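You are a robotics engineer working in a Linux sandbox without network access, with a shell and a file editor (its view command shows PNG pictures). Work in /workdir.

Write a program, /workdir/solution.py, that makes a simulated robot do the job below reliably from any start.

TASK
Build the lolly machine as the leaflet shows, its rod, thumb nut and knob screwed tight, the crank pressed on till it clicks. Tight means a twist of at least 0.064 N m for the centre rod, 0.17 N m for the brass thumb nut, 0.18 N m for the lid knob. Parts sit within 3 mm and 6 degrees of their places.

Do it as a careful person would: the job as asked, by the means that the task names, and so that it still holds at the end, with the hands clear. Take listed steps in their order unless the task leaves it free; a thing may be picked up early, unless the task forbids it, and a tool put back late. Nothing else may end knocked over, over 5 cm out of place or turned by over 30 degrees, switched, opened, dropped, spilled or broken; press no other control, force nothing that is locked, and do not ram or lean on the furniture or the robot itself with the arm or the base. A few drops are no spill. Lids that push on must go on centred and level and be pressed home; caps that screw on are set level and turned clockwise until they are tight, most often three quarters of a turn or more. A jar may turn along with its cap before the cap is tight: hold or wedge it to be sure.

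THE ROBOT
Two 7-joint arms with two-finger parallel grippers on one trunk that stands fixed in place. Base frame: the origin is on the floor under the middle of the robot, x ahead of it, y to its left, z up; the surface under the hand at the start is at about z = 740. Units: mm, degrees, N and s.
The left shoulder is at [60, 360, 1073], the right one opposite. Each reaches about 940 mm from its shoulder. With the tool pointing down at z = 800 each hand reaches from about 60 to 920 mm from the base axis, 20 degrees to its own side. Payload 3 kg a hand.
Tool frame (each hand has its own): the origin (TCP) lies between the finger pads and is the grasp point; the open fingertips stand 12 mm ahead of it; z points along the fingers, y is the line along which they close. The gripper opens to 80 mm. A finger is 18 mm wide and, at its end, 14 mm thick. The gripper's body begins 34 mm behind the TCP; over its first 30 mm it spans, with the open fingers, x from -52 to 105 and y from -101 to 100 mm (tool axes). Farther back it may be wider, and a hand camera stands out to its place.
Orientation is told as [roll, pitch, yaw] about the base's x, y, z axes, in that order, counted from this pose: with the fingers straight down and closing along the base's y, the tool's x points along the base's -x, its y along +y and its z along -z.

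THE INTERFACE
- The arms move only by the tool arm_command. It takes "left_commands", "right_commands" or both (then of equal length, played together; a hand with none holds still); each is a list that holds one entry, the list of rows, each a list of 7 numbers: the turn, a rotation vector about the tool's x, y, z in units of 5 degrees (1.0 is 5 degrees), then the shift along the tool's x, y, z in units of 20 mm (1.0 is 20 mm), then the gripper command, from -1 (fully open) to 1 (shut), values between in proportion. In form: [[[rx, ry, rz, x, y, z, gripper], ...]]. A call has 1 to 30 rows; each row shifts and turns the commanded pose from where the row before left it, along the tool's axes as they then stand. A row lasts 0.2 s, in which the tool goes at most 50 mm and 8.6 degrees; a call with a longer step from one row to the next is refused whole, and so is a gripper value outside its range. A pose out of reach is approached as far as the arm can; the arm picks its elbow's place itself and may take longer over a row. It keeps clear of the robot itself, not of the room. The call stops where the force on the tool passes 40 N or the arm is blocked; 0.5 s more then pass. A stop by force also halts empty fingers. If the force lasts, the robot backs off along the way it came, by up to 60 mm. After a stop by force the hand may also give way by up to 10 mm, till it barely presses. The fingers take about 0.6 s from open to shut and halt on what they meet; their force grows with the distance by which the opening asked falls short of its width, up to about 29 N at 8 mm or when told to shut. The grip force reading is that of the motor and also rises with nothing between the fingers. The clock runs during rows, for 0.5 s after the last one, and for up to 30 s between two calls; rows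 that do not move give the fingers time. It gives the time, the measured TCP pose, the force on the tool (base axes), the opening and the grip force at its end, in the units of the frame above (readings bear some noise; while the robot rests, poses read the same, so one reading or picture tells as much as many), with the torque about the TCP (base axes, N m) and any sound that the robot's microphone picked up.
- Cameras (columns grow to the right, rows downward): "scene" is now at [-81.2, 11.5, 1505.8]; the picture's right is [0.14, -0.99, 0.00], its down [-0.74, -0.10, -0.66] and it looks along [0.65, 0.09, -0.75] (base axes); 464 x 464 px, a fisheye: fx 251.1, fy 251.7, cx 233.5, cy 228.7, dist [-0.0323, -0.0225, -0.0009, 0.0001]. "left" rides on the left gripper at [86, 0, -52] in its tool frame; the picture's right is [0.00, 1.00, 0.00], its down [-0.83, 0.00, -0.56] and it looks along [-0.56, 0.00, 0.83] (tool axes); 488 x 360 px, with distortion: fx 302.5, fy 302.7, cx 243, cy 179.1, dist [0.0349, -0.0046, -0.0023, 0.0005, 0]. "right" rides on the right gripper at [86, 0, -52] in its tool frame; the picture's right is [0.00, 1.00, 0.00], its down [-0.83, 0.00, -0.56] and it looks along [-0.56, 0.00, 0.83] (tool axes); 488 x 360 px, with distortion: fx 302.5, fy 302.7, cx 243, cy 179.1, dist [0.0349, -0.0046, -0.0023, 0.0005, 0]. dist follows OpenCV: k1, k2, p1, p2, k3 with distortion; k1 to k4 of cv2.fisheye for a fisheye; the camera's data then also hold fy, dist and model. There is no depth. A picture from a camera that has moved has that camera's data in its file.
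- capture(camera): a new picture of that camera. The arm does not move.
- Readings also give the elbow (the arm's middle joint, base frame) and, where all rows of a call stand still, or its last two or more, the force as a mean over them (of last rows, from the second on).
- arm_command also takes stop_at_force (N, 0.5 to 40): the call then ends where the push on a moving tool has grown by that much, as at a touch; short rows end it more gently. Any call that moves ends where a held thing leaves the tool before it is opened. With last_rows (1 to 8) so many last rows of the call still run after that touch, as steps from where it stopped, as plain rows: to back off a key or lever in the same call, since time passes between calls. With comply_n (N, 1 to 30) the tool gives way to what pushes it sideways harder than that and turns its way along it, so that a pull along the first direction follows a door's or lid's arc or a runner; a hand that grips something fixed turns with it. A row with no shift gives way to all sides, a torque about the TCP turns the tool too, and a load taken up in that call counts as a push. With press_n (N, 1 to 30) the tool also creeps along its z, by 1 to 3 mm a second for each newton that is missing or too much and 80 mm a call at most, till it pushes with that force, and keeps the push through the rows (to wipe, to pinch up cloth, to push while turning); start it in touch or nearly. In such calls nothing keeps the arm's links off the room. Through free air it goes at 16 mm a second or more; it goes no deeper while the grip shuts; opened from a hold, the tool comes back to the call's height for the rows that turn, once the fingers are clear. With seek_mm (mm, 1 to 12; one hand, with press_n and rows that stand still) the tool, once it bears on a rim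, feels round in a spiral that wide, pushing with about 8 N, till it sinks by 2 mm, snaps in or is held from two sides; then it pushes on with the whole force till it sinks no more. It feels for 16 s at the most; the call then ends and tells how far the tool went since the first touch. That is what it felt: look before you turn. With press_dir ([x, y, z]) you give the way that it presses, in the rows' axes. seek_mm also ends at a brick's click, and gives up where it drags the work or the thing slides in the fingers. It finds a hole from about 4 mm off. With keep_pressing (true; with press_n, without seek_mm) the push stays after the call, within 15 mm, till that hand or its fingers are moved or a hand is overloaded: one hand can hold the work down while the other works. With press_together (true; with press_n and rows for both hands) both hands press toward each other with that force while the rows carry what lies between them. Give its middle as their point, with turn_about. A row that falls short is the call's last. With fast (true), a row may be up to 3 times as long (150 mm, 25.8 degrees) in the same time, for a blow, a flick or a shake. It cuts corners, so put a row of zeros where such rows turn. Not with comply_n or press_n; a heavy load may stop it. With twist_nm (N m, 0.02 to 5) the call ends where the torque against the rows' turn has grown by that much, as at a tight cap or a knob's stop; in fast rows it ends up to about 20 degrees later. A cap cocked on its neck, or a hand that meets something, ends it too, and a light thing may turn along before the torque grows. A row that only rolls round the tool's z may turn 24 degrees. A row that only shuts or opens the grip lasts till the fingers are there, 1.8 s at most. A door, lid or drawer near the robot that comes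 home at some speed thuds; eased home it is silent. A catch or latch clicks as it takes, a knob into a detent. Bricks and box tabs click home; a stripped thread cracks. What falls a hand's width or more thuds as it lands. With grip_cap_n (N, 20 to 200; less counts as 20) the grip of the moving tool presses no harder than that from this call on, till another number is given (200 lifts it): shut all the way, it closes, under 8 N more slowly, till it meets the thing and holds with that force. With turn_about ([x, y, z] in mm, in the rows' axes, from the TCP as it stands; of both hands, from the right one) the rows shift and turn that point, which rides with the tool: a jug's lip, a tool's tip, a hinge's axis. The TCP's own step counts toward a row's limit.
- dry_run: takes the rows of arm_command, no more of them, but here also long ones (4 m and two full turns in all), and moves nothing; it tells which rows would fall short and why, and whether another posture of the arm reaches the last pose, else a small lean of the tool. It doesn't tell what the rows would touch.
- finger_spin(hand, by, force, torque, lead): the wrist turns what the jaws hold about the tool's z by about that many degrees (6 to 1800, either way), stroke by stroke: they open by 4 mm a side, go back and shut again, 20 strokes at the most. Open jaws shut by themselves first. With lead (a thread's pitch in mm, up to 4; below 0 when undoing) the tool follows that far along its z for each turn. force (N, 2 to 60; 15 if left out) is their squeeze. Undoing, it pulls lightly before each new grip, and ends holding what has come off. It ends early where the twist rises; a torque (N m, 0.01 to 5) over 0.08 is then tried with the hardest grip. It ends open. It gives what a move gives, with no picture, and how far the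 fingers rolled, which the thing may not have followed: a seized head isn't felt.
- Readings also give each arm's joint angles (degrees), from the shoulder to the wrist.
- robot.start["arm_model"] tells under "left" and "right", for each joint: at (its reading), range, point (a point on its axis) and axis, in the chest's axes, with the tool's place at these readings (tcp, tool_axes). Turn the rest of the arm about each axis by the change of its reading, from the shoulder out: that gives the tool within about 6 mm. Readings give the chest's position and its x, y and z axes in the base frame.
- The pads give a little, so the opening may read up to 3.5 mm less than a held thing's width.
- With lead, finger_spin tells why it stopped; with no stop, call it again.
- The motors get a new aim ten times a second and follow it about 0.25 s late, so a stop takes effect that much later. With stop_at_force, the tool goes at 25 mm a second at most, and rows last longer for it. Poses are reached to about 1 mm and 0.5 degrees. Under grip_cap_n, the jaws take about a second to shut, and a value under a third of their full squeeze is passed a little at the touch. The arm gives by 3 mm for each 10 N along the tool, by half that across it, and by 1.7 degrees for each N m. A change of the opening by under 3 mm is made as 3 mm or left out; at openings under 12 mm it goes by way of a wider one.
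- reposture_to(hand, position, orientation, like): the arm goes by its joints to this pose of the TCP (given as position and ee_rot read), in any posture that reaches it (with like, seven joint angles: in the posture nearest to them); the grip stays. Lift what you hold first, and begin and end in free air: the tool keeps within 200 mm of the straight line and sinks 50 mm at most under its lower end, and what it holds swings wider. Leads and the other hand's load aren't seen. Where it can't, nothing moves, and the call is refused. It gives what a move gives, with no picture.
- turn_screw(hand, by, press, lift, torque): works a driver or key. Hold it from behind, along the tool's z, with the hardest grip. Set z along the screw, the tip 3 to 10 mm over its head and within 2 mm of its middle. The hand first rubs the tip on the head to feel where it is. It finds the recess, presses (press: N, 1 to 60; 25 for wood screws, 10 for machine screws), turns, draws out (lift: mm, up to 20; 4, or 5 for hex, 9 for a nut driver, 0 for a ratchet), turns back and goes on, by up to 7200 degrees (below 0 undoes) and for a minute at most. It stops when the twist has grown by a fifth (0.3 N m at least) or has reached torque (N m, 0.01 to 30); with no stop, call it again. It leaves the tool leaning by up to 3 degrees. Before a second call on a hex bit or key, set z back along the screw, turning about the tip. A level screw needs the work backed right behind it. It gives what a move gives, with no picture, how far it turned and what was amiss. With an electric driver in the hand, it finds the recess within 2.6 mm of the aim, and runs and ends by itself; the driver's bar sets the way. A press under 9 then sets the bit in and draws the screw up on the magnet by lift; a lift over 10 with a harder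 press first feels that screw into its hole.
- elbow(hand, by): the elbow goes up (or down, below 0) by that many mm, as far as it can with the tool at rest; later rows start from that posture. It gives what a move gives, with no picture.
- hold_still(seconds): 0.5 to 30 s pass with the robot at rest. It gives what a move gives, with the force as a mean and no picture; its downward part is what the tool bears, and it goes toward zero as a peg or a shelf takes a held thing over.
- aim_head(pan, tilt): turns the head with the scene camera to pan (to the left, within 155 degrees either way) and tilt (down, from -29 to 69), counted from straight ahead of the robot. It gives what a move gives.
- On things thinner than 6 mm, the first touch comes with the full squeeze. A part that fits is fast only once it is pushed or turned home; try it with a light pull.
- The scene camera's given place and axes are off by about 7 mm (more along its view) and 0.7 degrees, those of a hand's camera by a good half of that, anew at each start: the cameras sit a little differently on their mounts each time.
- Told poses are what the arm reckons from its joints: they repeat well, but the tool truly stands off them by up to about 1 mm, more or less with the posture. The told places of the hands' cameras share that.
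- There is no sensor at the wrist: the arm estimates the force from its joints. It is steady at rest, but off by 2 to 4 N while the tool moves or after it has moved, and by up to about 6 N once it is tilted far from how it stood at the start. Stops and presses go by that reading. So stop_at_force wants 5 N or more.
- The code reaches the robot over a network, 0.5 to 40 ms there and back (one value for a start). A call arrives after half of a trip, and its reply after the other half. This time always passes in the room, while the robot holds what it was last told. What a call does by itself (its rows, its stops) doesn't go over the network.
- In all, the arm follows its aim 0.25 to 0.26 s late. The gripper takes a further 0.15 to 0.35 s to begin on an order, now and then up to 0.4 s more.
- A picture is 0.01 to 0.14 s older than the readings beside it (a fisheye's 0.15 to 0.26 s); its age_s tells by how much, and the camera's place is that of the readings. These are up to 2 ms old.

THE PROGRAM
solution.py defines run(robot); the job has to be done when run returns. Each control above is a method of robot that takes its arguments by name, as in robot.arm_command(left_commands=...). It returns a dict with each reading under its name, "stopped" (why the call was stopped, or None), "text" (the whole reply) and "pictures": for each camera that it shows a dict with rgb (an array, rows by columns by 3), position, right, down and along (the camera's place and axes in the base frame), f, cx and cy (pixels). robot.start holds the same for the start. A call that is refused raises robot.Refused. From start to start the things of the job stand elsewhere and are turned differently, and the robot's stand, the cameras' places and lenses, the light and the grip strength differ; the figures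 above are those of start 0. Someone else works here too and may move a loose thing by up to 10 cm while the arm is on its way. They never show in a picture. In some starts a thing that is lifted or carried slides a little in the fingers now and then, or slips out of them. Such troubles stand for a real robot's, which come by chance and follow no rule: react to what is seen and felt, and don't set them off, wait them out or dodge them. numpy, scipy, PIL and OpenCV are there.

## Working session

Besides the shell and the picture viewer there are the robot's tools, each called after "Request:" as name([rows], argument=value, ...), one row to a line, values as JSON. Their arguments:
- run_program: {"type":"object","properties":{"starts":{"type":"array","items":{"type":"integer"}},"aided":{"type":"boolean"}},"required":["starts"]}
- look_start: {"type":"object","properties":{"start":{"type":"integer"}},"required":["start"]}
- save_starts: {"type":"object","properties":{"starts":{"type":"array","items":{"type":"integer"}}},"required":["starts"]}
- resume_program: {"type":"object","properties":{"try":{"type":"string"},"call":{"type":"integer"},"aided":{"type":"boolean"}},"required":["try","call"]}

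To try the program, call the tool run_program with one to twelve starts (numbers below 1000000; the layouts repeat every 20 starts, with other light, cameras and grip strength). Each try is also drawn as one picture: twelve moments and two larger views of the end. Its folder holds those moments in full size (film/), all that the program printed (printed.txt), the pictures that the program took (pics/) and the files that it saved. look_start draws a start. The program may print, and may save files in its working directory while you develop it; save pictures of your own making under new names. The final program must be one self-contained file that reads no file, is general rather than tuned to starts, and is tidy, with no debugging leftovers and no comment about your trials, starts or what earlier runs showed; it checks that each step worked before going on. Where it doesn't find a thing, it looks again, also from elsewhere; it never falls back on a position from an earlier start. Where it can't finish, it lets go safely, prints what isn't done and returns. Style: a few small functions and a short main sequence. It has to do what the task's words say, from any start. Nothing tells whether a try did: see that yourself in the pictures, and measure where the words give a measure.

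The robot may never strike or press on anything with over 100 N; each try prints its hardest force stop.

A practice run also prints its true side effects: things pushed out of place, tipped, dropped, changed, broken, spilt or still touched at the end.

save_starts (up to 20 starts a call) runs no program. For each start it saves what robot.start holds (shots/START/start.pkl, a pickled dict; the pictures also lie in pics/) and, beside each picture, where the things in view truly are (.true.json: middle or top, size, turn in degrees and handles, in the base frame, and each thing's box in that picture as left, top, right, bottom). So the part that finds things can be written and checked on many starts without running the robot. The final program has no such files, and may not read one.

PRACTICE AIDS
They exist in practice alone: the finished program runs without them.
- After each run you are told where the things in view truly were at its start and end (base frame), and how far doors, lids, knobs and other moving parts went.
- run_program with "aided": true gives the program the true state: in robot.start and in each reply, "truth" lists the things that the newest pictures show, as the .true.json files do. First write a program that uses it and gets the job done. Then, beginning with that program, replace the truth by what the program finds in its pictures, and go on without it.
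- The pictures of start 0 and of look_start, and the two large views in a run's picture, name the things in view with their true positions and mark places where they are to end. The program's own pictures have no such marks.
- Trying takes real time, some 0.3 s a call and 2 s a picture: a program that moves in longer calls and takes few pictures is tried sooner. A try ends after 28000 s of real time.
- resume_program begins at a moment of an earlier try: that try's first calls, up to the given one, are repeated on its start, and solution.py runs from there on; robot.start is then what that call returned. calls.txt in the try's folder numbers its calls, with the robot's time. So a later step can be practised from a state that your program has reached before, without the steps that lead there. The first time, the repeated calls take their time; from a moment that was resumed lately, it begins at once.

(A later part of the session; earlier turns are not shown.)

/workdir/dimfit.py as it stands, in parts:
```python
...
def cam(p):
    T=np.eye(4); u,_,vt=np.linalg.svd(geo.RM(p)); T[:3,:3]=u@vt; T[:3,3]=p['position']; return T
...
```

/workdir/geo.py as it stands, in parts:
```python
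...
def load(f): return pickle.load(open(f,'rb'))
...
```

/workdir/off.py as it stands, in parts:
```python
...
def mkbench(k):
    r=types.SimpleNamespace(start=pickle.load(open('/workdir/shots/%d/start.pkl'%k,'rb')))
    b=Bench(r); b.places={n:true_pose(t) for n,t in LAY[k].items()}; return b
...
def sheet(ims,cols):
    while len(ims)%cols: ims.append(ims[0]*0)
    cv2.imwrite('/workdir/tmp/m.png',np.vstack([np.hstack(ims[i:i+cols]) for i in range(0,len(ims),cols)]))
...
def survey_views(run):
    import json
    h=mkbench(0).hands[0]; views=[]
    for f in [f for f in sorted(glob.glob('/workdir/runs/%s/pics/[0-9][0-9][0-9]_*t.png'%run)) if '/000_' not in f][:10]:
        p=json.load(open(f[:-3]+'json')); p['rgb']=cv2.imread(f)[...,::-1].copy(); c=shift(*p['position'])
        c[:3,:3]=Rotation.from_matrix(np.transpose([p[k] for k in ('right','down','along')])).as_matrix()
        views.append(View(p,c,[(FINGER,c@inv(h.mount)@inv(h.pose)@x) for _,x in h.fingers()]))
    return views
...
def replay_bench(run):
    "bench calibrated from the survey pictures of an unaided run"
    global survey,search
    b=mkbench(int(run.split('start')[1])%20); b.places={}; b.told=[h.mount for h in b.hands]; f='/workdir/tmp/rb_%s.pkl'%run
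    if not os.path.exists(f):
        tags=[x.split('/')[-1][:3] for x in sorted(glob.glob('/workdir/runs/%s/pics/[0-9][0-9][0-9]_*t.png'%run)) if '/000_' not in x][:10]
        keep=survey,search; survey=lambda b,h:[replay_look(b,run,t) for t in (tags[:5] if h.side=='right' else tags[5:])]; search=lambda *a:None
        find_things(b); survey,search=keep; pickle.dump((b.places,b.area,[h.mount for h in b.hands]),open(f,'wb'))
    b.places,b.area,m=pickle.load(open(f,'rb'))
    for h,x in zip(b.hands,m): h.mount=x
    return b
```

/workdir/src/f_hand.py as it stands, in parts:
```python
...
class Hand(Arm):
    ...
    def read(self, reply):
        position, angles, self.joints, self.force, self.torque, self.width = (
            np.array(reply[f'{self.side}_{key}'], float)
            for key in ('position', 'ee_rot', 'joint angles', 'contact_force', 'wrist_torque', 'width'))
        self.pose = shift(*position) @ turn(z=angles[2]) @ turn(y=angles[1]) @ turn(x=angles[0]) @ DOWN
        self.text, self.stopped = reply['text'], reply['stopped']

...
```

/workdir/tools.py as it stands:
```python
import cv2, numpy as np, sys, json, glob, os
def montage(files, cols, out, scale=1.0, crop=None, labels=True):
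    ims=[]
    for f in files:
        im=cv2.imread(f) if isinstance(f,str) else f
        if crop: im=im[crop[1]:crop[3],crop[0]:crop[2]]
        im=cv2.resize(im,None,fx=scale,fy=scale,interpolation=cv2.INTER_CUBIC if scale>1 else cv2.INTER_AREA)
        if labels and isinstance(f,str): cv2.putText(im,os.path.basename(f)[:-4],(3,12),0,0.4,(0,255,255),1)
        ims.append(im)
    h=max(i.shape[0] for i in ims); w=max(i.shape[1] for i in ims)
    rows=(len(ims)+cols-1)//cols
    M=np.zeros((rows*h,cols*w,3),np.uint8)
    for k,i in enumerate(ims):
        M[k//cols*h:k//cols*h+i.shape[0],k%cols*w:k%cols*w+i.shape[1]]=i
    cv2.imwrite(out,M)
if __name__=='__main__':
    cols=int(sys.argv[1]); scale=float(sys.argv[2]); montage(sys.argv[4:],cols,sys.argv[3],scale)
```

View /workdir/runs/059_start318/film.png

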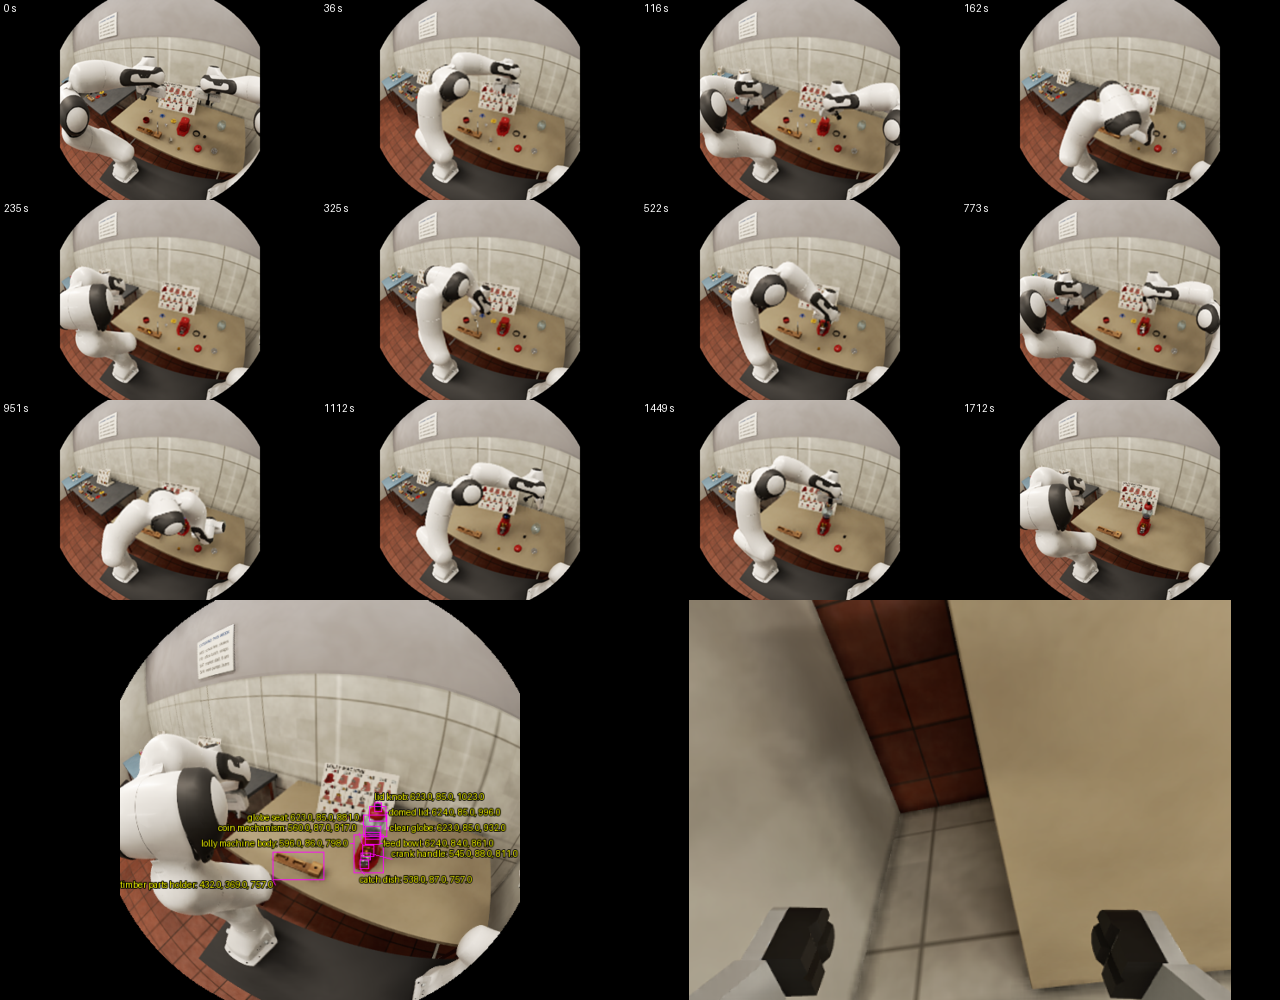

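```bash
cd /workdir && ls runs/059_start318/film shots shots/* | head -60; cat off.py | head -60
```

```text
runs/059_start318/film:
00_0s.png
01_36s.png
02_116s.png
03_162s.png
04_235s.png
05_325s.png
06_522s.png
07_773s.png
08_951s.png
09_1112s.png
10_1449s.png
11_1712s.png

shots:
0
1
10
11
12
13
14
15
16
17
18
19
2
3
4
5
6
7
8
9

shots/0:
pics
start.pkl

shots/1:
pics
start.pkl

shots/10:
pics
start.pkl

shots/11:
pics
start.pkl

shots/12:
pics
start.pkl

shots/13:
pics
start.pkl

import glob,pickle,time,sys,types
exec(''.join(open(f).read() for f in sorted(glob.glob('/workdir/src/[a-y]_*.py'))))
np.set_printoptions(suppress=True,linewidth=200,precision=1)
from tools import montage
import dimfit as _d
true_pose,survey_data,NAMES=_d.true_pose,_d.survey,_d.NAMES
LAY=pickle.load(open('/workdir/tmp/layouts.pkl','rb'))
def debug(*a): pass
def mkbench(k):
    r=types.SimpleNamespace(start=pickle.load(open('/workdir/shots/%d/start.pkl'%k,'rb')))
    b=Bench(r); b.places={n:true_pose(t) for n,t in LAY[k].items()}; return b
def state(run,tag):
    S=pickle.load(open(glob.glob('/workdir/runs/%s*/%s.pkl'%(run,tag))[0],'rb')); b=Bench(types.SimpleNamespace(start=S['start'])); b.__dict__.update(S['bench'])
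    for h,d in zip(b.hands,S['hands']): h.__dict__.update(d); put(h,tool(330, 600 * h.outward, TABLE + 300, 20 * h.outward))
    return b
def put(h,p): h.pose=p; h.joints=h.postures([p])[0][0]
def dv(run,n):
    d=pickle.load(open(glob.glob('/workdir/runs/%s*/dbg/d%03d.pkl'%(run,n))[0],'rb'))
    d['view']=View(d['pic'],d['camera'],[(FINGER,p) for s,p in d['blockers'] if s=='finger']); return d
import re,os
def entries(pat,what):
    for f in sorted(glob.glob('/workdir/runs/%s*/log.txt'%pat)):
        run=f.split('/')[-2]
        for l in open(f):
            m=re.match(r'\[(\d+) \d+s\] (%s) (\w*) d(\d+)'%what,l)
            if m: yield run,m.group(2),m.group(3),int(m.group(4)),l
def draw(v,name,pose,zoom=4):
    im=cv2.resize(v.rgb[...,::-1],None,fx=zoom,fy=zoom,interpolation=cv2.INTER_CUBIC)
    px=v.edge_points(SHAPES[name],inv(v.camera)@pose)[1]
    for p in px: cv2.circle(im,tuple(((p+.5)*zoom).astype(int)),1,(0,255,0),-1)
    c=((v.project(centre(name,pose)))*zoom).astype(int); r=int(SHAPES[name].radius*302/np.linalg.norm(v.camera[:3,3]-centre(name,pose))*zoom*1.1)
    return cv2.resize(cv2.getRectSubPix(im,(2*r,2*r),tuple(c.astype(float))),(260,260),interpolation=cv2.INTER_AREA)
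def fullbench(k):
    b=mkbench(k); b.places['coin']=b.places['holder']@SLOTS['coin']; b.places['rod']=b.places['holder']@SLOTS['rod']
    b.area=ConvexHull(np.concatenate([carry(p,s.hull)[:,:2] for s,p in b.shapes()])).equations; return b
def plot(b,title='',red=(),extra=()):
    im=np.full((330,480,3),255,np.uint8); px=lambda P:((np.asarray(P)[...,:2]-(600,0))[...,[1,0]]*-.42+(240,165)).astype(int)
    for m,P in [*extra,*b.things().items()]:
        col=(0,0,255) if m in red else (200,200,200) if any(P is e[1] for e in extra) else (90,90,90)
        for x in px(carry(P,SHAPES[m].points)): cv2.circle(im,tuple(map(int,x)),0,col)
        if m not in b.built: cv2.putText(im,m[:3],tuple(map(int,px(centre(m,P))+(8,0))),0,.35,(200,80,0))
    cv2.putText(im,title,(2,325),0,.45,(255,0,0)); im[-1]=im[:,-1]=0; return im
def sheet(ims,cols):
    while len(ims)%cols: ims.append(ims[0]*0)
    cv2.imwrite('/workdir/tmp/m.png',np.vstack([np.hstack(ims[i:i+cols]) for i in range(0,len(ims),cols)]))
def randbench(seed):
    "layout seed%20 with the loose parts and the body put down anew"
    b=fullbench(seed%20); rng=np.random.default_rng(seed)
    if seed<20: return b
    loose={n:b.places.pop(n) for n in ['body',*SEATS] if n not in SLOTS}; area=b.area
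    pool={n:[true_pose(LAY[k][n]) for k in range(20)] for n in loose}
    for n,p in loose.items():
        for _ in range(500):
            q=pool[n][rng.integers(20)]; c=q[:2,3]+rng.normal(0,40,2)
            P=shift(*c)@turn(z=rng.uniform(0,360))@shift(*-p[:2,3])@p
            b.area=np.array([(0,0,-1.)])
            if b.free(n,P[None])[0]>17 and 360<c[0]<830: break
        b.places[n]=P
    b.area=ConvexHull(np.concatenate([carry(p,s.hull)[:,:2] for s,p in b.shapes()])).equations; return b
def survey_views(run):
```

```bash
cd /workdir && cat > tmp/wall.py <<'EOF'
exec(open('off.py').read())
b=mkbench(18); h=b.hands[1]; cam=h.rest@h.mount
for u,v in (110.7,0),(190,190.8),(266,183):
    d=cam[:3,:3]@((u-243)/302.5,(v-179)/302.5,1); print((cam[:3,3]-d*cam[2,3]/d[2]))
B=h.rest_bulk; print('rest bulk min y',(B[:,1]-B[:,3]).min())
# floor-plane ortho of every layout's scene picture
ims=[]
for k in range(20):
    p=pickle.load(open('shots/%d/start.pkl'%k,'rb'))['pictures']['scene']
    R=np.array([p['right'],p['down'],p['along']]); X,Y=np.meshgrid(np.arange(1800,-200,-8.),np.arange(1500,-1500,-8.),indexing='ij')
    L=(np.stack([X,Y,0*X],-1)-p['position'])@R.T; r=np.hypot(L[...,0],L[...,1]); t=np.arctan2(r,L[...,2]); D=p['dist']
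    td=t*(1+D[0]*t**2+D[1]*t**4+D[2]*t**6+D[3]*t**8)
    im=cv2.remap(p['rgb'][...,::-1],(L[...,0]/r*td*p['f']+p['cx']).astype('f4'),(L[...,1]/r*td*p['fy']+p['cy']).astype('f4'),cv2.INTER_LINEAR)
    for y in -720,720: cv2.line(im,(int((1500-y)/8),0),(int((1500-y)/8),249),(0,255,0),1)
    cv2.putText(im,str(k),(3,15),0,.5,(255,255,0)); ims.append(im)
sheet(ims,4)
EOF
OMP_NUM_THREADS=1 python3 - < tmp/wall.py
```

```text
[ 173.8  -982.51    0.  ]
[  927.28 -1070.93     0.  ]
[1002.93 -737.48    0.  ]
rest bulk min y -711.9341798544831
```

View /workdir/tmp/m.png

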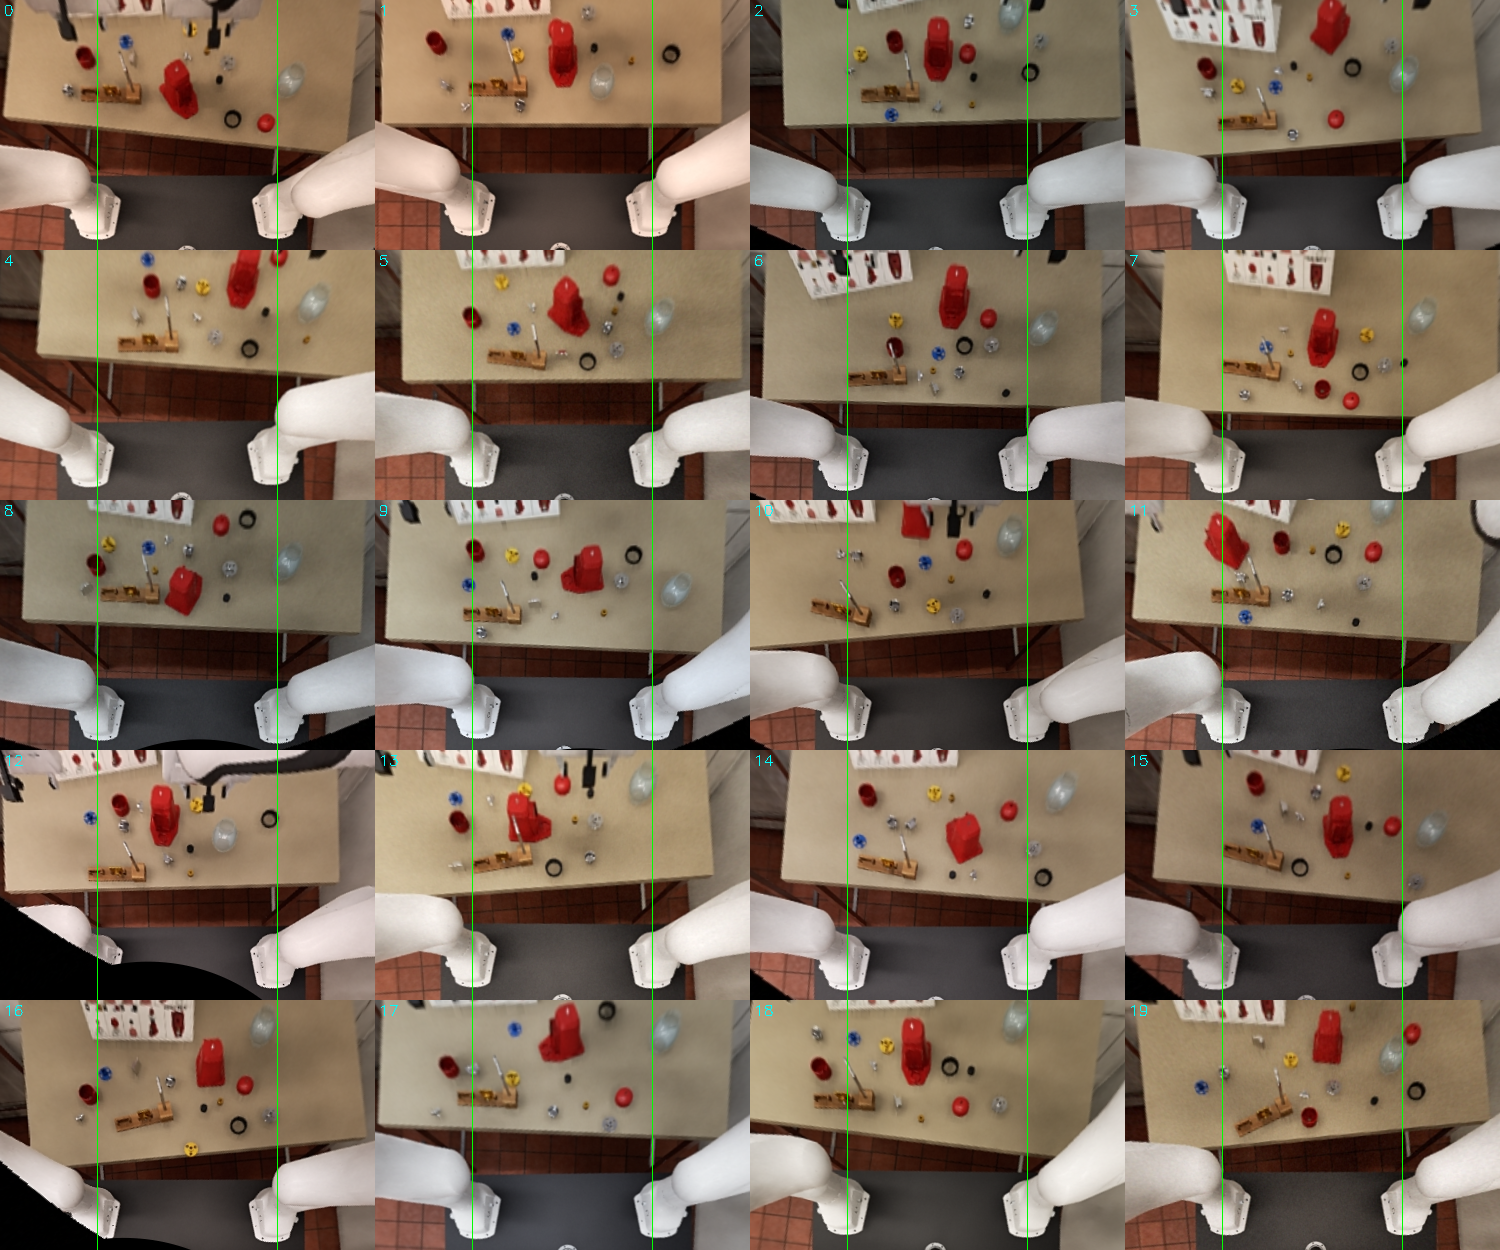

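Request:
run_program(starts=[322,323,324,325,326,327,328,331,334,336,337,338])

```text
start 322: the program ran to its end; ended at 1427 s after 807 calls; force stops 0; side effects: none; picture: runs/060_start322/film.png
truly, at the start (base frame, mm): lolly machine body middle [647.0, -18.0, 798.0], turned -94.0 degrees; catch dish middle [795.0, -144.0, 749.0], turned -37.0 degrees; chute plate middle [447.0, -14.0, 752.0], turned -41.0 degrees; coin mechanism middle [496.0, 169.0, 771.0], turned -89.0 degrees; feed bowl middle [712.0, 156.0, 757.0], turned -131.0 degrees; portion rotor middle [670.0, 299.0, 750.0], turned -35.0 degrees; rotor guard middle [425.0, 176.0, 749.0], turned 3.0 degrees; globe seat middle [589.0, -395.0, 748.0], turned 45.0 degrees; clear globe middle [785.0, -305.0, 790.0], turned -35.0 degrees; globe top plate middle [721.0, -442.0, 749.0], turned 49.0 degrees; domed lid middle [668.0, -139.0, 756.0], turned 87.0 degrees; crank handle middle [602.0, 343.0, 748.0], turned 103.0 degrees; centre rod middle [506.0, 84.0, 838.0], turned -89.0 degrees; lid knob middle [569.0, -162.0, 751.0], turned -50.0 degrees; timber parts holder middle [505.0, 179.0, 757.0], turned -89.0 degrees
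truly, at the end (base frame, mm): lolly machine body middle [672.0, -23.0, 798.0], turned -107.0 degrees; catch dish middle [615.0, -5.0, 757.0], turned -174.0 degrees; chute plate middle [639.0, -12.0, 780.0], turned -107.0 degrees; coin mechanism middle [638.0, -12.0, 817.0], turned -107.0 degrees; feed bowl middle [698.0, -31.0, 861.0], turned 0.0 degrees; portion rotor middle [698.0, -31.0, 859.0], turned 82.0 degrees; globe seat middle [699.0, -32.0, 881.0], turned -77.0 degrees; clear globe middle [699.0, -32.0, 932.0], turned -8.0 degrees; globe top plate middle [698.0, -32.0, 984.0], turned -150.0 degrees; domed lid middle [699.0, -32.0, 996.0], turned 70.0 degrees; crank handle middle [624.0, -7.0, 811.0], turned -107.0 degrees; centre rod middle [698.0, -31.0, 937.0], turned 13.0 degrees; brass thumb nut middle [698.0, -31.0, 1000.0], turned 85.0 degrees; lid knob middle [698.0, -31.0, 1023.0], turned 175.0 degrees
The lolly machine is built.

start 323: the program ran to its end; ended at 1403 s after 826 calls; force stops 0; side effects: none; picture: runs/060_start323/film.png
truly, at the start (base frame, mm): lolly machine body middle [754.0, -83.0, 798.0], turned 53.0 degrees; catch dish middle [326.0, 78.0, 749.0], turned -36.0 degrees; chute plate middle [490.0, 416.0, 752.0], turned -93.0 degrees; coin mechanism middle [368.0, 252.0, 771.0], turned -88.0 degrees; feed bowl middle [585.0, 419.0, 757.0], turned 179.0 degrees; portion rotor middle [524.0, 301.0, 750.0], turned 138.0 degrees; rotor guard middle [524.0, 149.0, 749.0], turned -86.0 degrees; globe seat middle [599.0, -164.0, 748.0], turned -81.0 degrees; clear globe middle [534.0, -349.0, 790.0], turned -178.0 degrees; globe top plate middle [693.0, -323.0, 749.0], turned -88.0 degrees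; domed lid middle [391.0, -96.0, 756.0], turned -2.0 degrees; crank handle middle [589.0, 136.0, 748.0], turned -105.0 degrees; centre rod middle [380.0, 168.0, 838.0], turned -88.0 degrees; brass thumb nut middle [560.0, 10.0, 747.0], turned 148.0 degrees; lid knob middle [601.0, 74.0, 751.0], turned -29.0 degrees; timber parts holder middle [376.0, 263.0, 757.0], turned -88.0 degrees
truly, at the end (base frame, mm): lolly machine body middle [505.0, -110.0, 798.0], turned -31.0 degrees; catch dish middle [474.0, -161.0, 757.0], turned -81.0 degrees; coin mechanism middle [486.0, -141.0, 817.0], turned -31.0 degrees; feed bowl middle [519.0, -88.0, 861.0], turned -81.0 degrees; portion rotor middle [519.0, -87.0, 859.0], turned -57.0 degrees; rotor guard middle [519.0, -87.0, 877.0], turned 77.0 degrees; globe seat middle [519.0, -87.0, 881.0], turned 24.0 degrees; clear globe middle [519.0, -87.0, 932.0], turned 151.0 degrees; domed lid middle [520.0, -87.0, 996.0], turned 42.0 degrees; crank handle middle [478.0, -154.0, 811.0], turned -31.0 degrees; centre rod middle [519.0, -87.0, 937.0], turned -120.0 degrees; lid knob middle [519.0, -87.0, 1023.0], turned -61.0 degrees
The lolly machine is built.

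start 324: the program ran to its end; ended at 1437 s after 857 calls; force stops 0; side effects: none; picture: runs/060_start324/film.png
truly, at the start (base frame, mm): lolly machine body middle [701.0, -252.0, 798.0], turned -101.0 degrees; catch dish middle [706.0, -11.0, 749.0], turned 85.0 degrees; chute plate middle [578.0, 168.0, 752.0], turned -159.0 degrees; coin mechanism middle [461.0, 114.0, 771.0], turned -90.0 degrees; feed bowl middle [689.0, 105.0, 757.0], turned 52.0 degrees; portion rotor middle [695.0, -96.0, 750.0], turned -165.0 degrees; rotor guard middle [814.0, 123.0, 749.0], turned 86.0 degrees; globe seat middle [446.0, -280.0, 748.0], turned -50.0 degrees; clear globe middle [584.0, -509.0, 790.0], turned -80.0 degrees; globe top plate middle [498.0, -143.0, 749.0], turned 154.0 degrees; domed lid middle [818.0, -403.0, 756.0], turned -84.0 degrees; crank handle middle [575.0, -70.0, 748.0], turned 54.0 degrees; centre rod middle [469.0, 29.0, 838.0], turned -90.0 degrees; lid knob middle [591.0, -344.0, 751.0], turned 6.0 degrees; timber parts holder middle [469.0, 124.0, 757.0], turned -90.0 degrees
truly, at the end (base frame, mm): lolly machine body middle [602.0, -232.0, 798.0], turned -122.0 degrees; catch dish middle [551.0, -201.0, 757.0], turned -179.0 degrees; coin mechanism middle [571.0, -213.0, 817.0], turned -122.0 degrees; feed bowl middle [624.0, -246.0, 861.0], turned -116.0 degrees; portion rotor middle [625.0, -246.0, 859.0], turned 163.0 degrees; rotor guard middle [625.0, -247.0, 877.0], turned 49.0 degrees; globe seat middle [625.0, -246.0, 881.0], turned -57.0 degrees; clear globe middle [625.0, -247.0, 932.0], turned 79.0 degrees; domed lid middle [625.0, -246.0, 996.0], turned -29.0 degrees; centre rod middle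 [625.0, -246.0, 937.0], turned -122.0 degrees; lid knob middle [625.0, -246.0, 1023.0], turned 58.0 degrees
The lolly machine is built.

start 325: the program ran to its end; ended at 1329 s after 744 calls; force stops 0; side effects: none; picture: runs/060_start325/film.png
truly, at the start (base frame, mm): lolly machine body middle [599.0, -26.0, 798.0], turned -43.0 degrees; catch dish middle [549.0, -174.0, 749.0], turned -84.0 degrees; chute plate middle [443.0, 9.0, 752.0], turned 88.0 degrees; coin mechanism middle [418.0, 185.0, 771.0], turned -97.0 degrees; feed bowl middle [587.0, 370.0, 757.0], turned 168.0 degrees; portion rotor middle [742.0, 255.0, 750.0], turned -21.0 degrees; rotor guard middle [555.0, 207.0, 749.0], turned -109.0 degrees; globe seat middle [415.0, -95.0, 748.0], turned -53.0 degrees; clear globe middle [554.0, -363.0, 790.0], turned 8.0 degrees; globe top plate middle [466.0, -213.0, 749.0], turned 136.0 degrees; domed lid middle [763.0, -192.0, 756.0], turned -47.0 degrees; crank handle middle [639.0, 130.0, 748.0], turned -147.0 degrees; centre rod middle [416.0, 99.0, 838.0], turned -97.0 degrees; brass thumb nut middle [622.0, -206.0, 747.0], turned -12.0 degrees; lid knob middle [676.0, -229.0, 751.0], turned 36.0 degrees; timber parts holder middle [428.0, 194.0, 757.0], turned -97.0 degrees
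truly, at the end (base frame, mm): lolly machine body middle [633.0, -47.0, 798.0], turned -46.0 degrees; catch dish middle [591.0, -88.0, 757.0], turned 108.0 degrees; coin mechanism middle [608.0, -72.0, 817.0], turned -46.0 degrees; feed bowl middle [653.0, -29.0, 861.0], turned -59.0 degrees; portion rotor middle [652.0, -28.0, 859.0], turned -37.0 degrees; rotor guard middle [653.0, -29.0, 877.0], turned 54.0 degrees; globe seat middle [653.0, -28.0, 881.0], turned -35.0 degrees; clear globe middle [652.0, -29.0, 932.0], turned 142.0 degrees; globe top plate middle [652.0, -29.0, 984.0], turned 140.0 degrees; domed lid middle [653.0, -29.0, 996.0], turned -49.0 degrees; crank handle middle [597.0, -83.0, 811.0], turned -46.0 degrees; centre rod middle [653.0, -28.0, 937.0], turned 1.0 degrees; brass thumb nut middle [653.0, -28.0, 1000.0], turned 37.0 degrees; lid knob middle [653.0, -28.0, 1023.0], turned -108.0 degrees
The lolly machine is built.

start 326: the program ran to its end; ended at 1535 s after 834 calls; force stops 0; side effects: none; picture: runs/060_start326/film.png
truly, at the start (base frame, mm): lolly machine body middle [661.0, -79.0, 798.0], turned -99.0 degrees; catch dish middle [389.0, -102.0, 749.0], turned 44.0 degrees; chute plate middle [322.0, -3.0, 752.0], turned 23.0 degrees; coin mechanism middle [357.0, 221.0, 771.0], turned -86.0 degrees; feed bowl middle [483.0, 158.0, 757.0], turned -63.0 degrees; portion rotor middle [602.0, 157.0, 750.0], turned -152.0 degrees; rotor guard middle [472.0, -18.0, 749.0], turned 29.0 degrees; globe seat middle [500.0, -124.0, 748.0], turned -180.0 degrees; clear globe middle [538.0, -422.0, 790.0], turned 121.0 degrees; globe top plate middle [508.0, -235.0, 749.0], turned -171.0 degrees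; domed lid middle [613.0, -223.0, 756.0], turned -2.0 degrees; crank handle middle [377.0, 56.0, 748.0], turned -180.0 degrees; centre rod middle [371.0, 136.0, 838.0], turned -86.0 degrees; brass thumb nut middle [398.0, 4.0, 747.0], turned -85.0 degrees; lid knob middle [306.0, -293.0, 751.0], turned 174.0 degrees; lolly machine leaflet middle [826.0, 314.0, 873.0], turned -78.0 degrees
truly, at the end (base frame, mm): lolly machine body middle [615.0, -16.0, 798.0], turned -121.0 degrees; catch dish middle [563.0, 14.0, 757.0], turned -106.0 degrees; chute plate middle [585.0, 1.0, 780.0], turned -121.0 degrees; coin mechanism middle [583.0, 2.0, 817.0], turned -121.0 degrees; feed bowl middle [638.0, -30.0, 861.0], turned 69.0 degrees; portion rotor middle [638.0, -30.0, 859.0], turned -18.0 degrees; rotor guard middle [638.0, -30.0, 877.0], turned -2.0 degrees; globe seat middle [639.0, -30.0, 881.0], turned -146.0 degrees; clear globe middle [638.0, -29.0, 932.0], turned -105.0 degrees; domed lid middle [638.0, -30.0, 996.0], turned -168.0 degrees; crank handle middle [571.0, 9.0, 811.0], turned -121.0 degrees; centre rod middle [638.0, -30.0, 937.0], turned 60.0 degrees; lid knob middle [638.0, -30.0, 1023.0], turned -122.0 degrees
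The lolly machine is built.

start 327: the program ran to its end; ended at 1383 s after 784 calls; force stops 0; side effects: none; picture: runs/060_start327/film.png
truly, at the start (base frame, mm): lolly machine body middle [506.0, -50.0, 798.0], turned -102.0 degrees; catch dish middle [302.0, 265.0, 749.0], turned -53.0 degrees; chute plate middle [343.0, 47.0, 752.0], turned 37.0 degrees; coin mechanism middle [399.0, 230.0, 771.0], turned -99.0 degrees; feed bowl middle [321.0, -50.0, 757.0], turned -129.0 degrees; portion rotor middle [550.0, -234.0, 750.0], turned -1.0 degrees; rotor guard middle [503.0, 179.0, 749.0], turned -91.0 degrees; globe seat middle [396.0, -206.0, 748.0], turned 26.0 degrees; clear globe middle [586.0, -435.0, 790.0], turned -48.0 degrees; globe top plate middle [427.0, -308.0, 749.0], turned 153.0 degrees; domed lid middle [278.0, -168.0, 756.0], turned -7.0 degrees; crank handle middle [574.0, 108.0, 748.0], turned 89.0 degrees; centre rod middle [394.0, 145.0, 838.0], turned -99.0 degrees; brass thumb nut middle [475.0, 78.0, 747.0], turned -16.0 degrees; lid knob middle [431.0, -384.0, 751.0], turned 80.0 degrees; timber parts holder middle [409.0, 239.0, 757.0], turned -99.0 degrees
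truly, at the end (base frame, mm): lolly machine body middle [532.0, -80.0, 798.0], turned -31.0 degrees; catch dish middle [502.0, -131.0, 757.0], turned 8.0 degrees; coin mechanism middle [514.0, -111.0, 817.0], turned -31.0 degrees; feed bowl middle [546.0, -57.0, 861.0], turned -100.0 degrees; portion rotor middle [546.0, -58.0, 859.0], turned -32.0 degrees; rotor guard middle [547.0, -57.0, 877.0], turned 122.0 degrees; globe seat middle [546.0, -57.0, 881.0], turned 10.0 degrees; clear globe middle [546.0, -58.0, 932.0], turned 26.0 degrees; domed lid middle [547.0, -58.0, 996.0], turned -113.0 degrees; crank handle middle [506.0, -124.0, 811.0], turned -31.0 degrees; centre rod middle [546.0, -57.0, 937.0], turned -121.0 degrees; lid knob middle [546.0, -57.0, 1023.0], turned 101.0 degrees
The lolly machine is built.

start 328: the program ran to its end; ended at 1341 s after 772 calls; force stops 0; side effects: none; picture: runs/060_start328/film.png
truly, at the start (base frame, mm): lolly machine body middle [519.0, 20.0, 798.0], turned 60.0 degrees; catch dish middle [681.0, 11.0, 749.0], turned 19.0 degrees; chute plate middle [523.0, 426.0, 752.0], turned 125.0 degrees; coin mechanism middle [492.0, 238.0, 771.0], turned -91.0 degrees; feed bowl middle [611.0, 382.0, 757.0], turned -34.0 degrees; portion rotor middle [706.0, 338.0, 750.0], turned -85.0 degrees; rotor guard middle [698.0, 176.0, 749.0], turned 142.0 degrees; globe seat middle [815.0, -226.0, 748.0], turned -173.0 degrees; clear globe middle [605.0, -369.0, 790.0], turned 108.0 degrees; globe top plate middle [615.0, -157.0, 749.0], turned 131.0 degrees; domed lid middle [788.0, -120.0, 756.0], turned 48.0 degrees; crank handle middle [729.0, 96.0, 748.0], turned -49.0 degrees; centre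 rod middle [498.0, 153.0, 838.0], turned -91.0 degrees; brass thumb nut middle [602.0, 147.0, 747.0], turned -65.0 degrees; lid knob middle [492.0, -145.0, 751.0], turned -61.0 degrees; timber parts holder middle [501.0, 248.0, 757.0], turned -91.0 degrees
truly, at the end (base frame, mm): lolly machine body middle [542.0, -16.0, 798.0], turned -45.0 degrees; catch dish middle [500.0, -58.0, 757.0], turned -76.0 degrees; coin mechanism middle [517.0, -42.0, 817.0], turned -45.0 degrees; feed bowl middle [561.0, 3.0, 861.0], turned 85.0 degrees; portion rotor middle [561.0, 3.0, 859.0], turned 49.0 degrees; rotor guard middle [562.0, 3.0, 877.0], turned -72.0 degrees; globe seat middle [561.0, 4.0, 881.0], turned -98.0 degrees; clear globe middle [561.0, 4.0, 932.0], turned -177.0 degrees; domed lid middle [561.0, 3.0, 996.0], turned 93.0 degrees; crank handle middle [506.0, -52.0, 811.0], turned -45.0 degrees; centre rod middle [561.0, 3.0, 937.0], turned -101.0 degrees; lid knob middle [561.0, 3.0, 1023.0], turned -145.0 degrees
The lolly machine is built.

start 331: the program ran to its end; ended at 1620 s after 865 calls; force stops 0; side effects: none; picture: runs/060_start331/film.png
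truly, at the start (base frame, mm): lolly machine body middle [698.0, 364.0, 798.0], turned 151.0 degrees; catch dish middle [498.0, 113.0, 749.0], turned -43.0 degrees; chute plate middle [568.0, 297.0, 752.0], turned -98.0 degrees; coin mechanism middle [488.0, 294.0, 771.0], turned -95.0 degrees; feed bowl middle [700.0, 134.0, 757.0], turned 13.0 degrees; portion rotor middle [758.0, -109.0, 750.0], turned -163.0 degrees; rotor guard middle [419.0, 286.0, 749.0], turned -80.0 degrees; globe seat middle [658.0, -71.0, 748.0], turned 112.0 degrees; clear globe middle [814.0, -253.0, 790.0], turned 109.0 degrees; globe top plate middle [548.0, -193.0, 749.0], turned 116.0 degrees; domed lid middle [665.0, -230.0, 756.0], turned -49.0 degrees; crank handle middle [462.0, -21.0, 748.0], turned 158.0 degrees; centre rod middle [489.0, 208.0, 838.0], turned -95.0 degrees; brass thumb nut middle [679.0, 13.0, 747.0], turned 37.0 degrees; lid knob middle [386.0, -158.0, 751.0], turned 8.0 degrees; timber parts holder middle [497.0, 303.0, 757.0], turned -95.0 degrees
truly, at the end (base frame, mm): lolly machine body middle [615.0, 179.0, 798.0], turned -11.0 degrees; catch dish middle [604.0, 120.0, 757.0], turned -16.0 degrees; feed bowl middle [619.0, 205.0, 861.0], turned -87.0 degrees; portion rotor middle [619.0, 205.0, 859.0], turned 152.0 degrees; rotor guard middle [619.0, 205.0, 877.0], turned -106.0 degrees; globe seat middle [618.0, 205.0, 881.0], turned 161.0 degrees; clear globe middle [619.0, 206.0, 932.0], turned 157.0 degrees; domed lid middle [620.0, 205.0, 996.0], turned -137.0 degrees; centre rod middle [620.0, 205.0, 937.0], turned -86.0 degrees; lid knob middle [620.0, 205.0, 1023.0], turned 22.0 degrees
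The lolly machine is built.

start 334: the program ran to its end; ended at 1464 s after 802 calls; force stops 0; side effects: none; picture: runs/060_start334/film.png
truly, at the start (base frame, mm): lolly machine body middle [515.0, -107.0, 798.0], turned 117.0 degrees; catch dish middle [577.0, 175.0, 749.0], turned 173.0 degrees; chute plate middle [568.0, 95.0, 752.0], turned -52.0 degrees; coin mechanism middle [393.0, 186.0, 771.0], turned -101.0 degrees; feed bowl middle [682.0, 269.0, 757.0], turned 153.0 degrees; portion rotor middle [700.0, 3.0, 750.0], turned -26.0 degrees; rotor guard middle [510.0, 309.0, 749.0], turned -130.0 degrees; globe seat middle [357.0, -434.0, 748.0], turned 49.0 degrees; clear globe middle [658.0, -480.0, 790.0], turned -166.0 degrees; globe top plate middle [477.0, -397.0, 749.0], turned 128.0 degrees; domed lid middle [626.0, -298.0, 756.0], turned 77.0 degrees; crank handle middle [371.0, -153.0, 748.0], turned 4.0 degrees; centre rod middle [385.0, 101.0, 838.0], turned -101.0 degrees; brass thumb nut middle [681.0, -66.0, 747.0], turned -37.0 degrees; lid knob middle [367.0, -69.0, 751.0], turned -105.0 degrees; timber parts holder middle [403.0, 194.0, 757.0], turned -101.0 degrees
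truly, at the end (base frame, mm): lolly machine body middle [543.0, -74.0, 798.0], turned -44.0 degrees; catch dish middle [502.0, -117.0, 757.0], turned 115.0 degrees; coin mechanism middle [518.0, -100.0, 817.0], turned -44.0 degrees; feed bowl middle [562.0, -55.0, 861.0], turned 105.0 degrees; portion rotor middle [563.0, -55.0, 859.0], turned 108.0 degrees; rotor guard middle [562.0, -55.0, 877.0], turned 96.0 degrees; globe seat middle [563.0, -56.0, 881.0], turned 171.0 degrees; clear globe middle [563.0, -56.0, 932.0], turned -120.0 degrees; domed lid middle [563.0, -55.0, 996.0], turned 136.0 degrees; centre rod middle [562.0, -55.0, 937.0], turned -115.0 degrees; lid knob middle [562.0, -55.0, 1023.0], turned 76.0 degrees
The lolly machine is built.

start 336: the program ran to its end; ended at 1631 s after 900 calls; force stops 0; side effects: none; picture: runs/060_start336/film.png
truly, at the start (base frame, mm): lolly machine body middle [636.0, -106.0, 798.0], turned 93.0 degrees; catch dish middle [565.0, 58.0, 749.0], turned 53.0 degrees; chute plate middle [626.0, 203.0, 752.0], turned 162.0 degrees; coin mechanism middle [407.0, 157.0, 771.0], turned -77.0 degrees; feed bowl middle [508.0, 394.0, 757.0], turned 85.0 degrees; portion rotor middle [286.0, -28.0, 750.0], turned -33.0 degrees; rotor guard middle [608.0, 332.0, 749.0], turned 95.0 degrees; globe seat middle [383.0, -222.0, 748.0], turned -23.0 degrees; clear globe middle [742.0, -307.0, 790.0], turned -105.0 degrees; globe top plate middle [427.0, -350.0, 749.0], turned -139.0 degrees; domed lid middle [548.0, -249.0, 756.0], turned 158.0 degrees; crank handle middle [419.0, 434.0, 748.0], turned 128.0 degrees; centre rod middle [435.0, 76.0, 838.0], turned -77.0 degrees; timber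 parts holder middle [413.0, 169.0, 757.0], turned -77.0 degrees; lolly machine leaflet middle [843.0, 173.0, 873.0], turned -92.0 degrees
truly, at the end (base frame, mm): lolly machine body middle [636.0, -73.0, 798.0], turned -136.0 degrees; catch dish middle [594.0, -31.0, 757.0], turned -141.0 degrees; coin mechanism middle [611.0, -47.0, 817.0], turned -136.0 degrees; feed bowl middle [654.0, -92.0, 861.0], turned -158.0 degrees; globe seat middle [655.0, -92.0, 881.0], turned 4.0 degrees; clear globe middle [655.0, -92.0, 932.0], turned 120.0 degrees; domed lid middle [654.0, -92.0, 996.0], turned -54.0 degrees; lid knob middle [655.0, -92.0, 1023.0], turned -62.0 degrees
The lolly machine is built.

start 337: the program ran to its end; ended at 1370 s after 802 calls; force stops 0; side effects: none; picture: runs/060_start337/film.png
truly, at the start (base frame, mm): lolly machine body middle [668.0, 20.0, 798.0], turned -161.0 degrees; catch dish middle [404.0, 51.0, 749.0], turned -12.0 degrees; chute plate middle [569.0, 368.0, 752.0], turned -74.0 degrees; coin mechanism middle [452.0, 303.0, 771.0], turned -93.0 degrees; feed bowl middle [581.0, 459.0, 757.0], turned 92.0 degrees; portion rotor middle [539.0, 212.0, 750.0], turned 95.0 degrees; rotor guard middle [740.0, 202.0, 749.0], turned 87.0 degrees; globe seat middle [796.0, -163.0, 748.0], turned 165.0 degrees; clear globe middle [660.0, -364.0, 790.0], turned -95.0 degrees; globe top plate middle [354.0, -170.0, 749.0], turned 33.0 degrees; domed lid middle [457.0, -227.0, 756.0], turned 24.0 degrees; crank handle middle [411.0, 519.0, 748.0], turned 119.0 degrees; centre rod middle [455.0, 218.0, 838.0], turned -93.0 degrees; timber parts holder middle [461.0, 313.0, 757.0], turned -93.0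 degrees
truly, at the end (base frame, mm): lolly machine body middle [674.0, 18.0, 798.0], turned -162.0 degrees; catch dish middle [655.0, 74.0, 757.0], turned 65.0 degrees; coin mechanism middle [662.0, 52.0, 817.0], turned -162.0 degrees; feed bowl middle [683.0, -7.0, 861.0], turned -114.0 degrees; portion rotor middle [683.0, -7.0, 859.0], turned -66.0 degrees; rotor guard middle [683.0, -8.0, 877.0], turned -178.0 degrees; globe seat middle [683.0, -8.0, 881.0], turned 51.0 degrees; clear globe middle [684.0, -8.0, 932.0], turned -32.0 degrees; globe top plate middle [683.0, -7.0, 984.0], turned -95.0 degrees; domed lid middle [683.0, -7.0, 996.0], turned -152.0 degrees; crank handle middle [658.0, 66.0, 811.0], turned -162.0 degrees; centre rod middle [683.0, -8.0, 937.0], turned -97.0 degrees; brass thumb nut middle [683.0, -8.0, 1000.0], turned -164.0 degrees; lid knob middle [683.0, -8.0, 1023.0], turned 97.0 degrees; timber parts holder middle [460.0, 313.0, 757.0], turned -93.0 degrees
The lolly machine is built.

start 338: the program ran to its end; ended at 1966 s after 1093 calls; force stops 0; side effects: none; picture: runs/060_start338/film.png
truly, at the start (base frame, mm): lolly machine body middle [589.0, 87.0, 798.0], turned -90.0 degrees; catch dish middle [696.0, 479.0, 749.0], turned -59.0 degrees; chute plate middle [425.0, 155.0, 752.0], turned 14.0 degrees; coin mechanism middle [424.0, 360.0, 771.0], turned -91.0 degrees; feed bowl middle [552.0, 456.0, 757.0], turned 73.0 degrees; portion rotor middle [654.0, 203.0, 750.0], turned -149.0 degrees; rotor guard middle [687.0, 338.0, 749.0], turned -64.0 degrees; globe seat middle [572.0, -47.0, 748.0], turned 118.0 degrees; clear globe middle [709.0, -289.0, 790.0], turned 32.0 degrees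; globe top plate middle [427.0, -244.0, 749.0], turned -66.0 degrees; domed lid middle [416.0, -91.0, 756.0], turned -83.0 degrees; crank handle middle [578.0, 253.0, 748.0], turned -145.0 degrees; centre rod middle [431.0, 274.0, 838.0], turned -91.0 degrees; brass thumb nut middle [367.0, 64.0, 747.0], turned -80.0 degrees; lid knob middle [555.0, -130.0, 751.0], turned -109.0 degrees; timber parts holder middle [433.0, 369.0, 757.0], turned -91.0 degrees
truly, at the end (base frame, mm): lolly machine body middle [593.0, 89.0, 798.0], turned -90.0 degrees; catch dish middle [533.0, 89.0, 757.0], turned 91.0 degrees; chute plate middle [558.0, 88.0, 780.0], turned -90.0 degrees; coin mechanism middle [557.0, 89.0, 817.0], turned -90.0 degrees; feed bowl middle [621.0, 89.0, 861.0], turned -9.0 degrees; portion rotor middle [620.0, 88.0, 859.0], turned -15.0 degrees; rotor guard middle [620.0, 89.0, 877.0], turned -19.0 degrees; globe seat middle [621.0, 89.0, 881.0], turned 130.0 degrees; clear globe middle [621.0, 89.0, 932.0], turned 92.0 degrees; domed lid middle [620.0, 89.0, 996.0], turned 126.0 degrees; crank handle middle [542.0, 90.0, 811.0], turned -90.0 degrees; centre rod middle [620.0, 89.0, 937.0], turned -105.0 degrees; lid knob middle [620.0, 89.0, 1023.0], turned -124.0 degrees; timber parts holder middle [432.0, 369.0, 757.0], turned -91.0 degrees
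The lolly machine is built.
```

```bash
cd /workdir; cat tools.py; sed -n 60,100p off.py; ls runs/060_start338/pics | tail -6; cat runs/060_start338/pics/$(ls runs/060_start338/pics | grep json | tail -1); echo; python3 tools.py 4 0.8 tmp/m.png $(for d in runs/060_start*; do ls $d/pics/*.png | tail -1; done); python3 tools.py 4 0.9 tmp/m2.png $(for d in runs/060_start*; do ls $d/film/*.png | tail -1; done)
```

```text
import cv2, numpy as np, sys, json, glob, os
def montage(files, cols, out, scale=1.0, crop=None, labels=True):
    ims=[]
    for f in files:
        im=cv2.imread(f) if isinstance(f,str) else f
        if crop: im=im[crop[1]:crop[3],crop[0]:crop[2]]
        im=cv2.resize(im,None,fx=scale,fy=scale,interpolation=cv2.INTER_CUBIC if scale>1 else cv2.INTER_AREA)
        if labels and isinstance(f,str): cv2.putText(im,os.path.basename(f)[:-4],(3,12),0,0.4,(0,255,255),1)
        ims.append(im)
    h=max(i.shape[0] for i in ims); w=max(i.shape[1] for i in ims)
    rows=(len(ims)+cols-1)//cols
    M=np.zeros((rows*h,cols*w,3),np.uint8)
    for k,i in enumerate(ims):
        M[k//cols*h:k//cols*h+i.shape[0],k%cols*w:k%cols*w+i.shape[1]]=i
    cv2.imwrite(out,M)
if __name__=='__main__':
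    cols=int(sys.argv[1]); scale=float(sys.argv[2]); montage(sys.argv[4:],cols,sys.argv[3],scale)
def survey_views(run):
    import json
    h=mkbench(0).hands[0]; views=[]
    for f in [f for f in sorted(glob.glob('/workdir/runs/%s/pics/[0-9][0-9][0-9]_*t.png'%run)) if '/000_' not in f][:10]:
        p=json.load(open(f[:-3]+'json')); p['rgb']=cv2.imread(f)[...,::-1].copy(); c=shift(*p['position'])
        c[:3,:3]=Rotation.from_matrix(np.transpose([p[k] for k in ('right','down','along')])).as_matrix()
        views.append(View(p,c,[(FINGER,c@inv(h.mount)@inv(h.pose)@x) for _,x in h.fingers()]))
    return views
def told(run,tag):
    import json
    f=glob.glob('/workdir/runs/%s/pics/%s_*t.png'%(run,tag))[0]; p=json.load(open(f[:-3]+'json')); p['rgb']=cv2.imread(f)[...,::-1].copy(); c=shift(*p['position'])
    c[:3,:3]=Rotation.from_matrix(np.transpose([p[k] for k in ('right','down','along')])).as_matrix(); return p,c,int('right' in f)
def replay_look(b,run,tag,width=80):
    p,c,i=told(run,tag); h=b.hands[i]; h.pose=c@inv(b.told[i]); h.width=width
    return View(p,h.pose@h.mount,h.fingers())
def replay_bench(run):
    "bench calibrated from the survey pictures of an unaided run"
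    global survey,search
    b=mkbench(int(run.split('start')[1])%20); b.places={}; b.told=[h.mount for h in b.hands]; f='/workdir/tmp/rb_%s.pkl'%run
    if not os.path.exists(f):
        tags=[x.split('/')[-1][:3] for x in sorted(glob.glob('/workdir/runs/%s/pics/[0-9][0-9][0-9]_*t.png'%run)) if '/000_' not in x][:10]
        keep=survey,search; survey=lambda b,h:[replay_look(b,run,t) for t in (tags[:5] if h.side=='right' else tags[5:])]; search=lambda *a:None
        find_things(b); survey,search=keep; pickle.dump((b.places,b.area,[h.mount for h in b.hands]),open(f,'wb'))
    b.places,b.area,m=pickle.load(open(f,'rb'))
    for h,x in zip(b.hands,m): h.mount=x
    return b
989_left.json
989_left.png
993_left.json
993_left.png
997_left.json
997_left.png
{"position": [460.8, -22.3, 849.7], "right": [-0.7048, -0.7094, -0.0014], "down": [-0.4666, 0.4619, 0.7542], "along": [-0.5344, 0.5322, -0.6566], "f": 302.5, "cx": 243.0, "cy": 179.1, "fy": 302.7, "dist": [0.0349, -0.0046, -0.0023, 0.0005, 0], "model": "radial", "age_s": 0.034}
```

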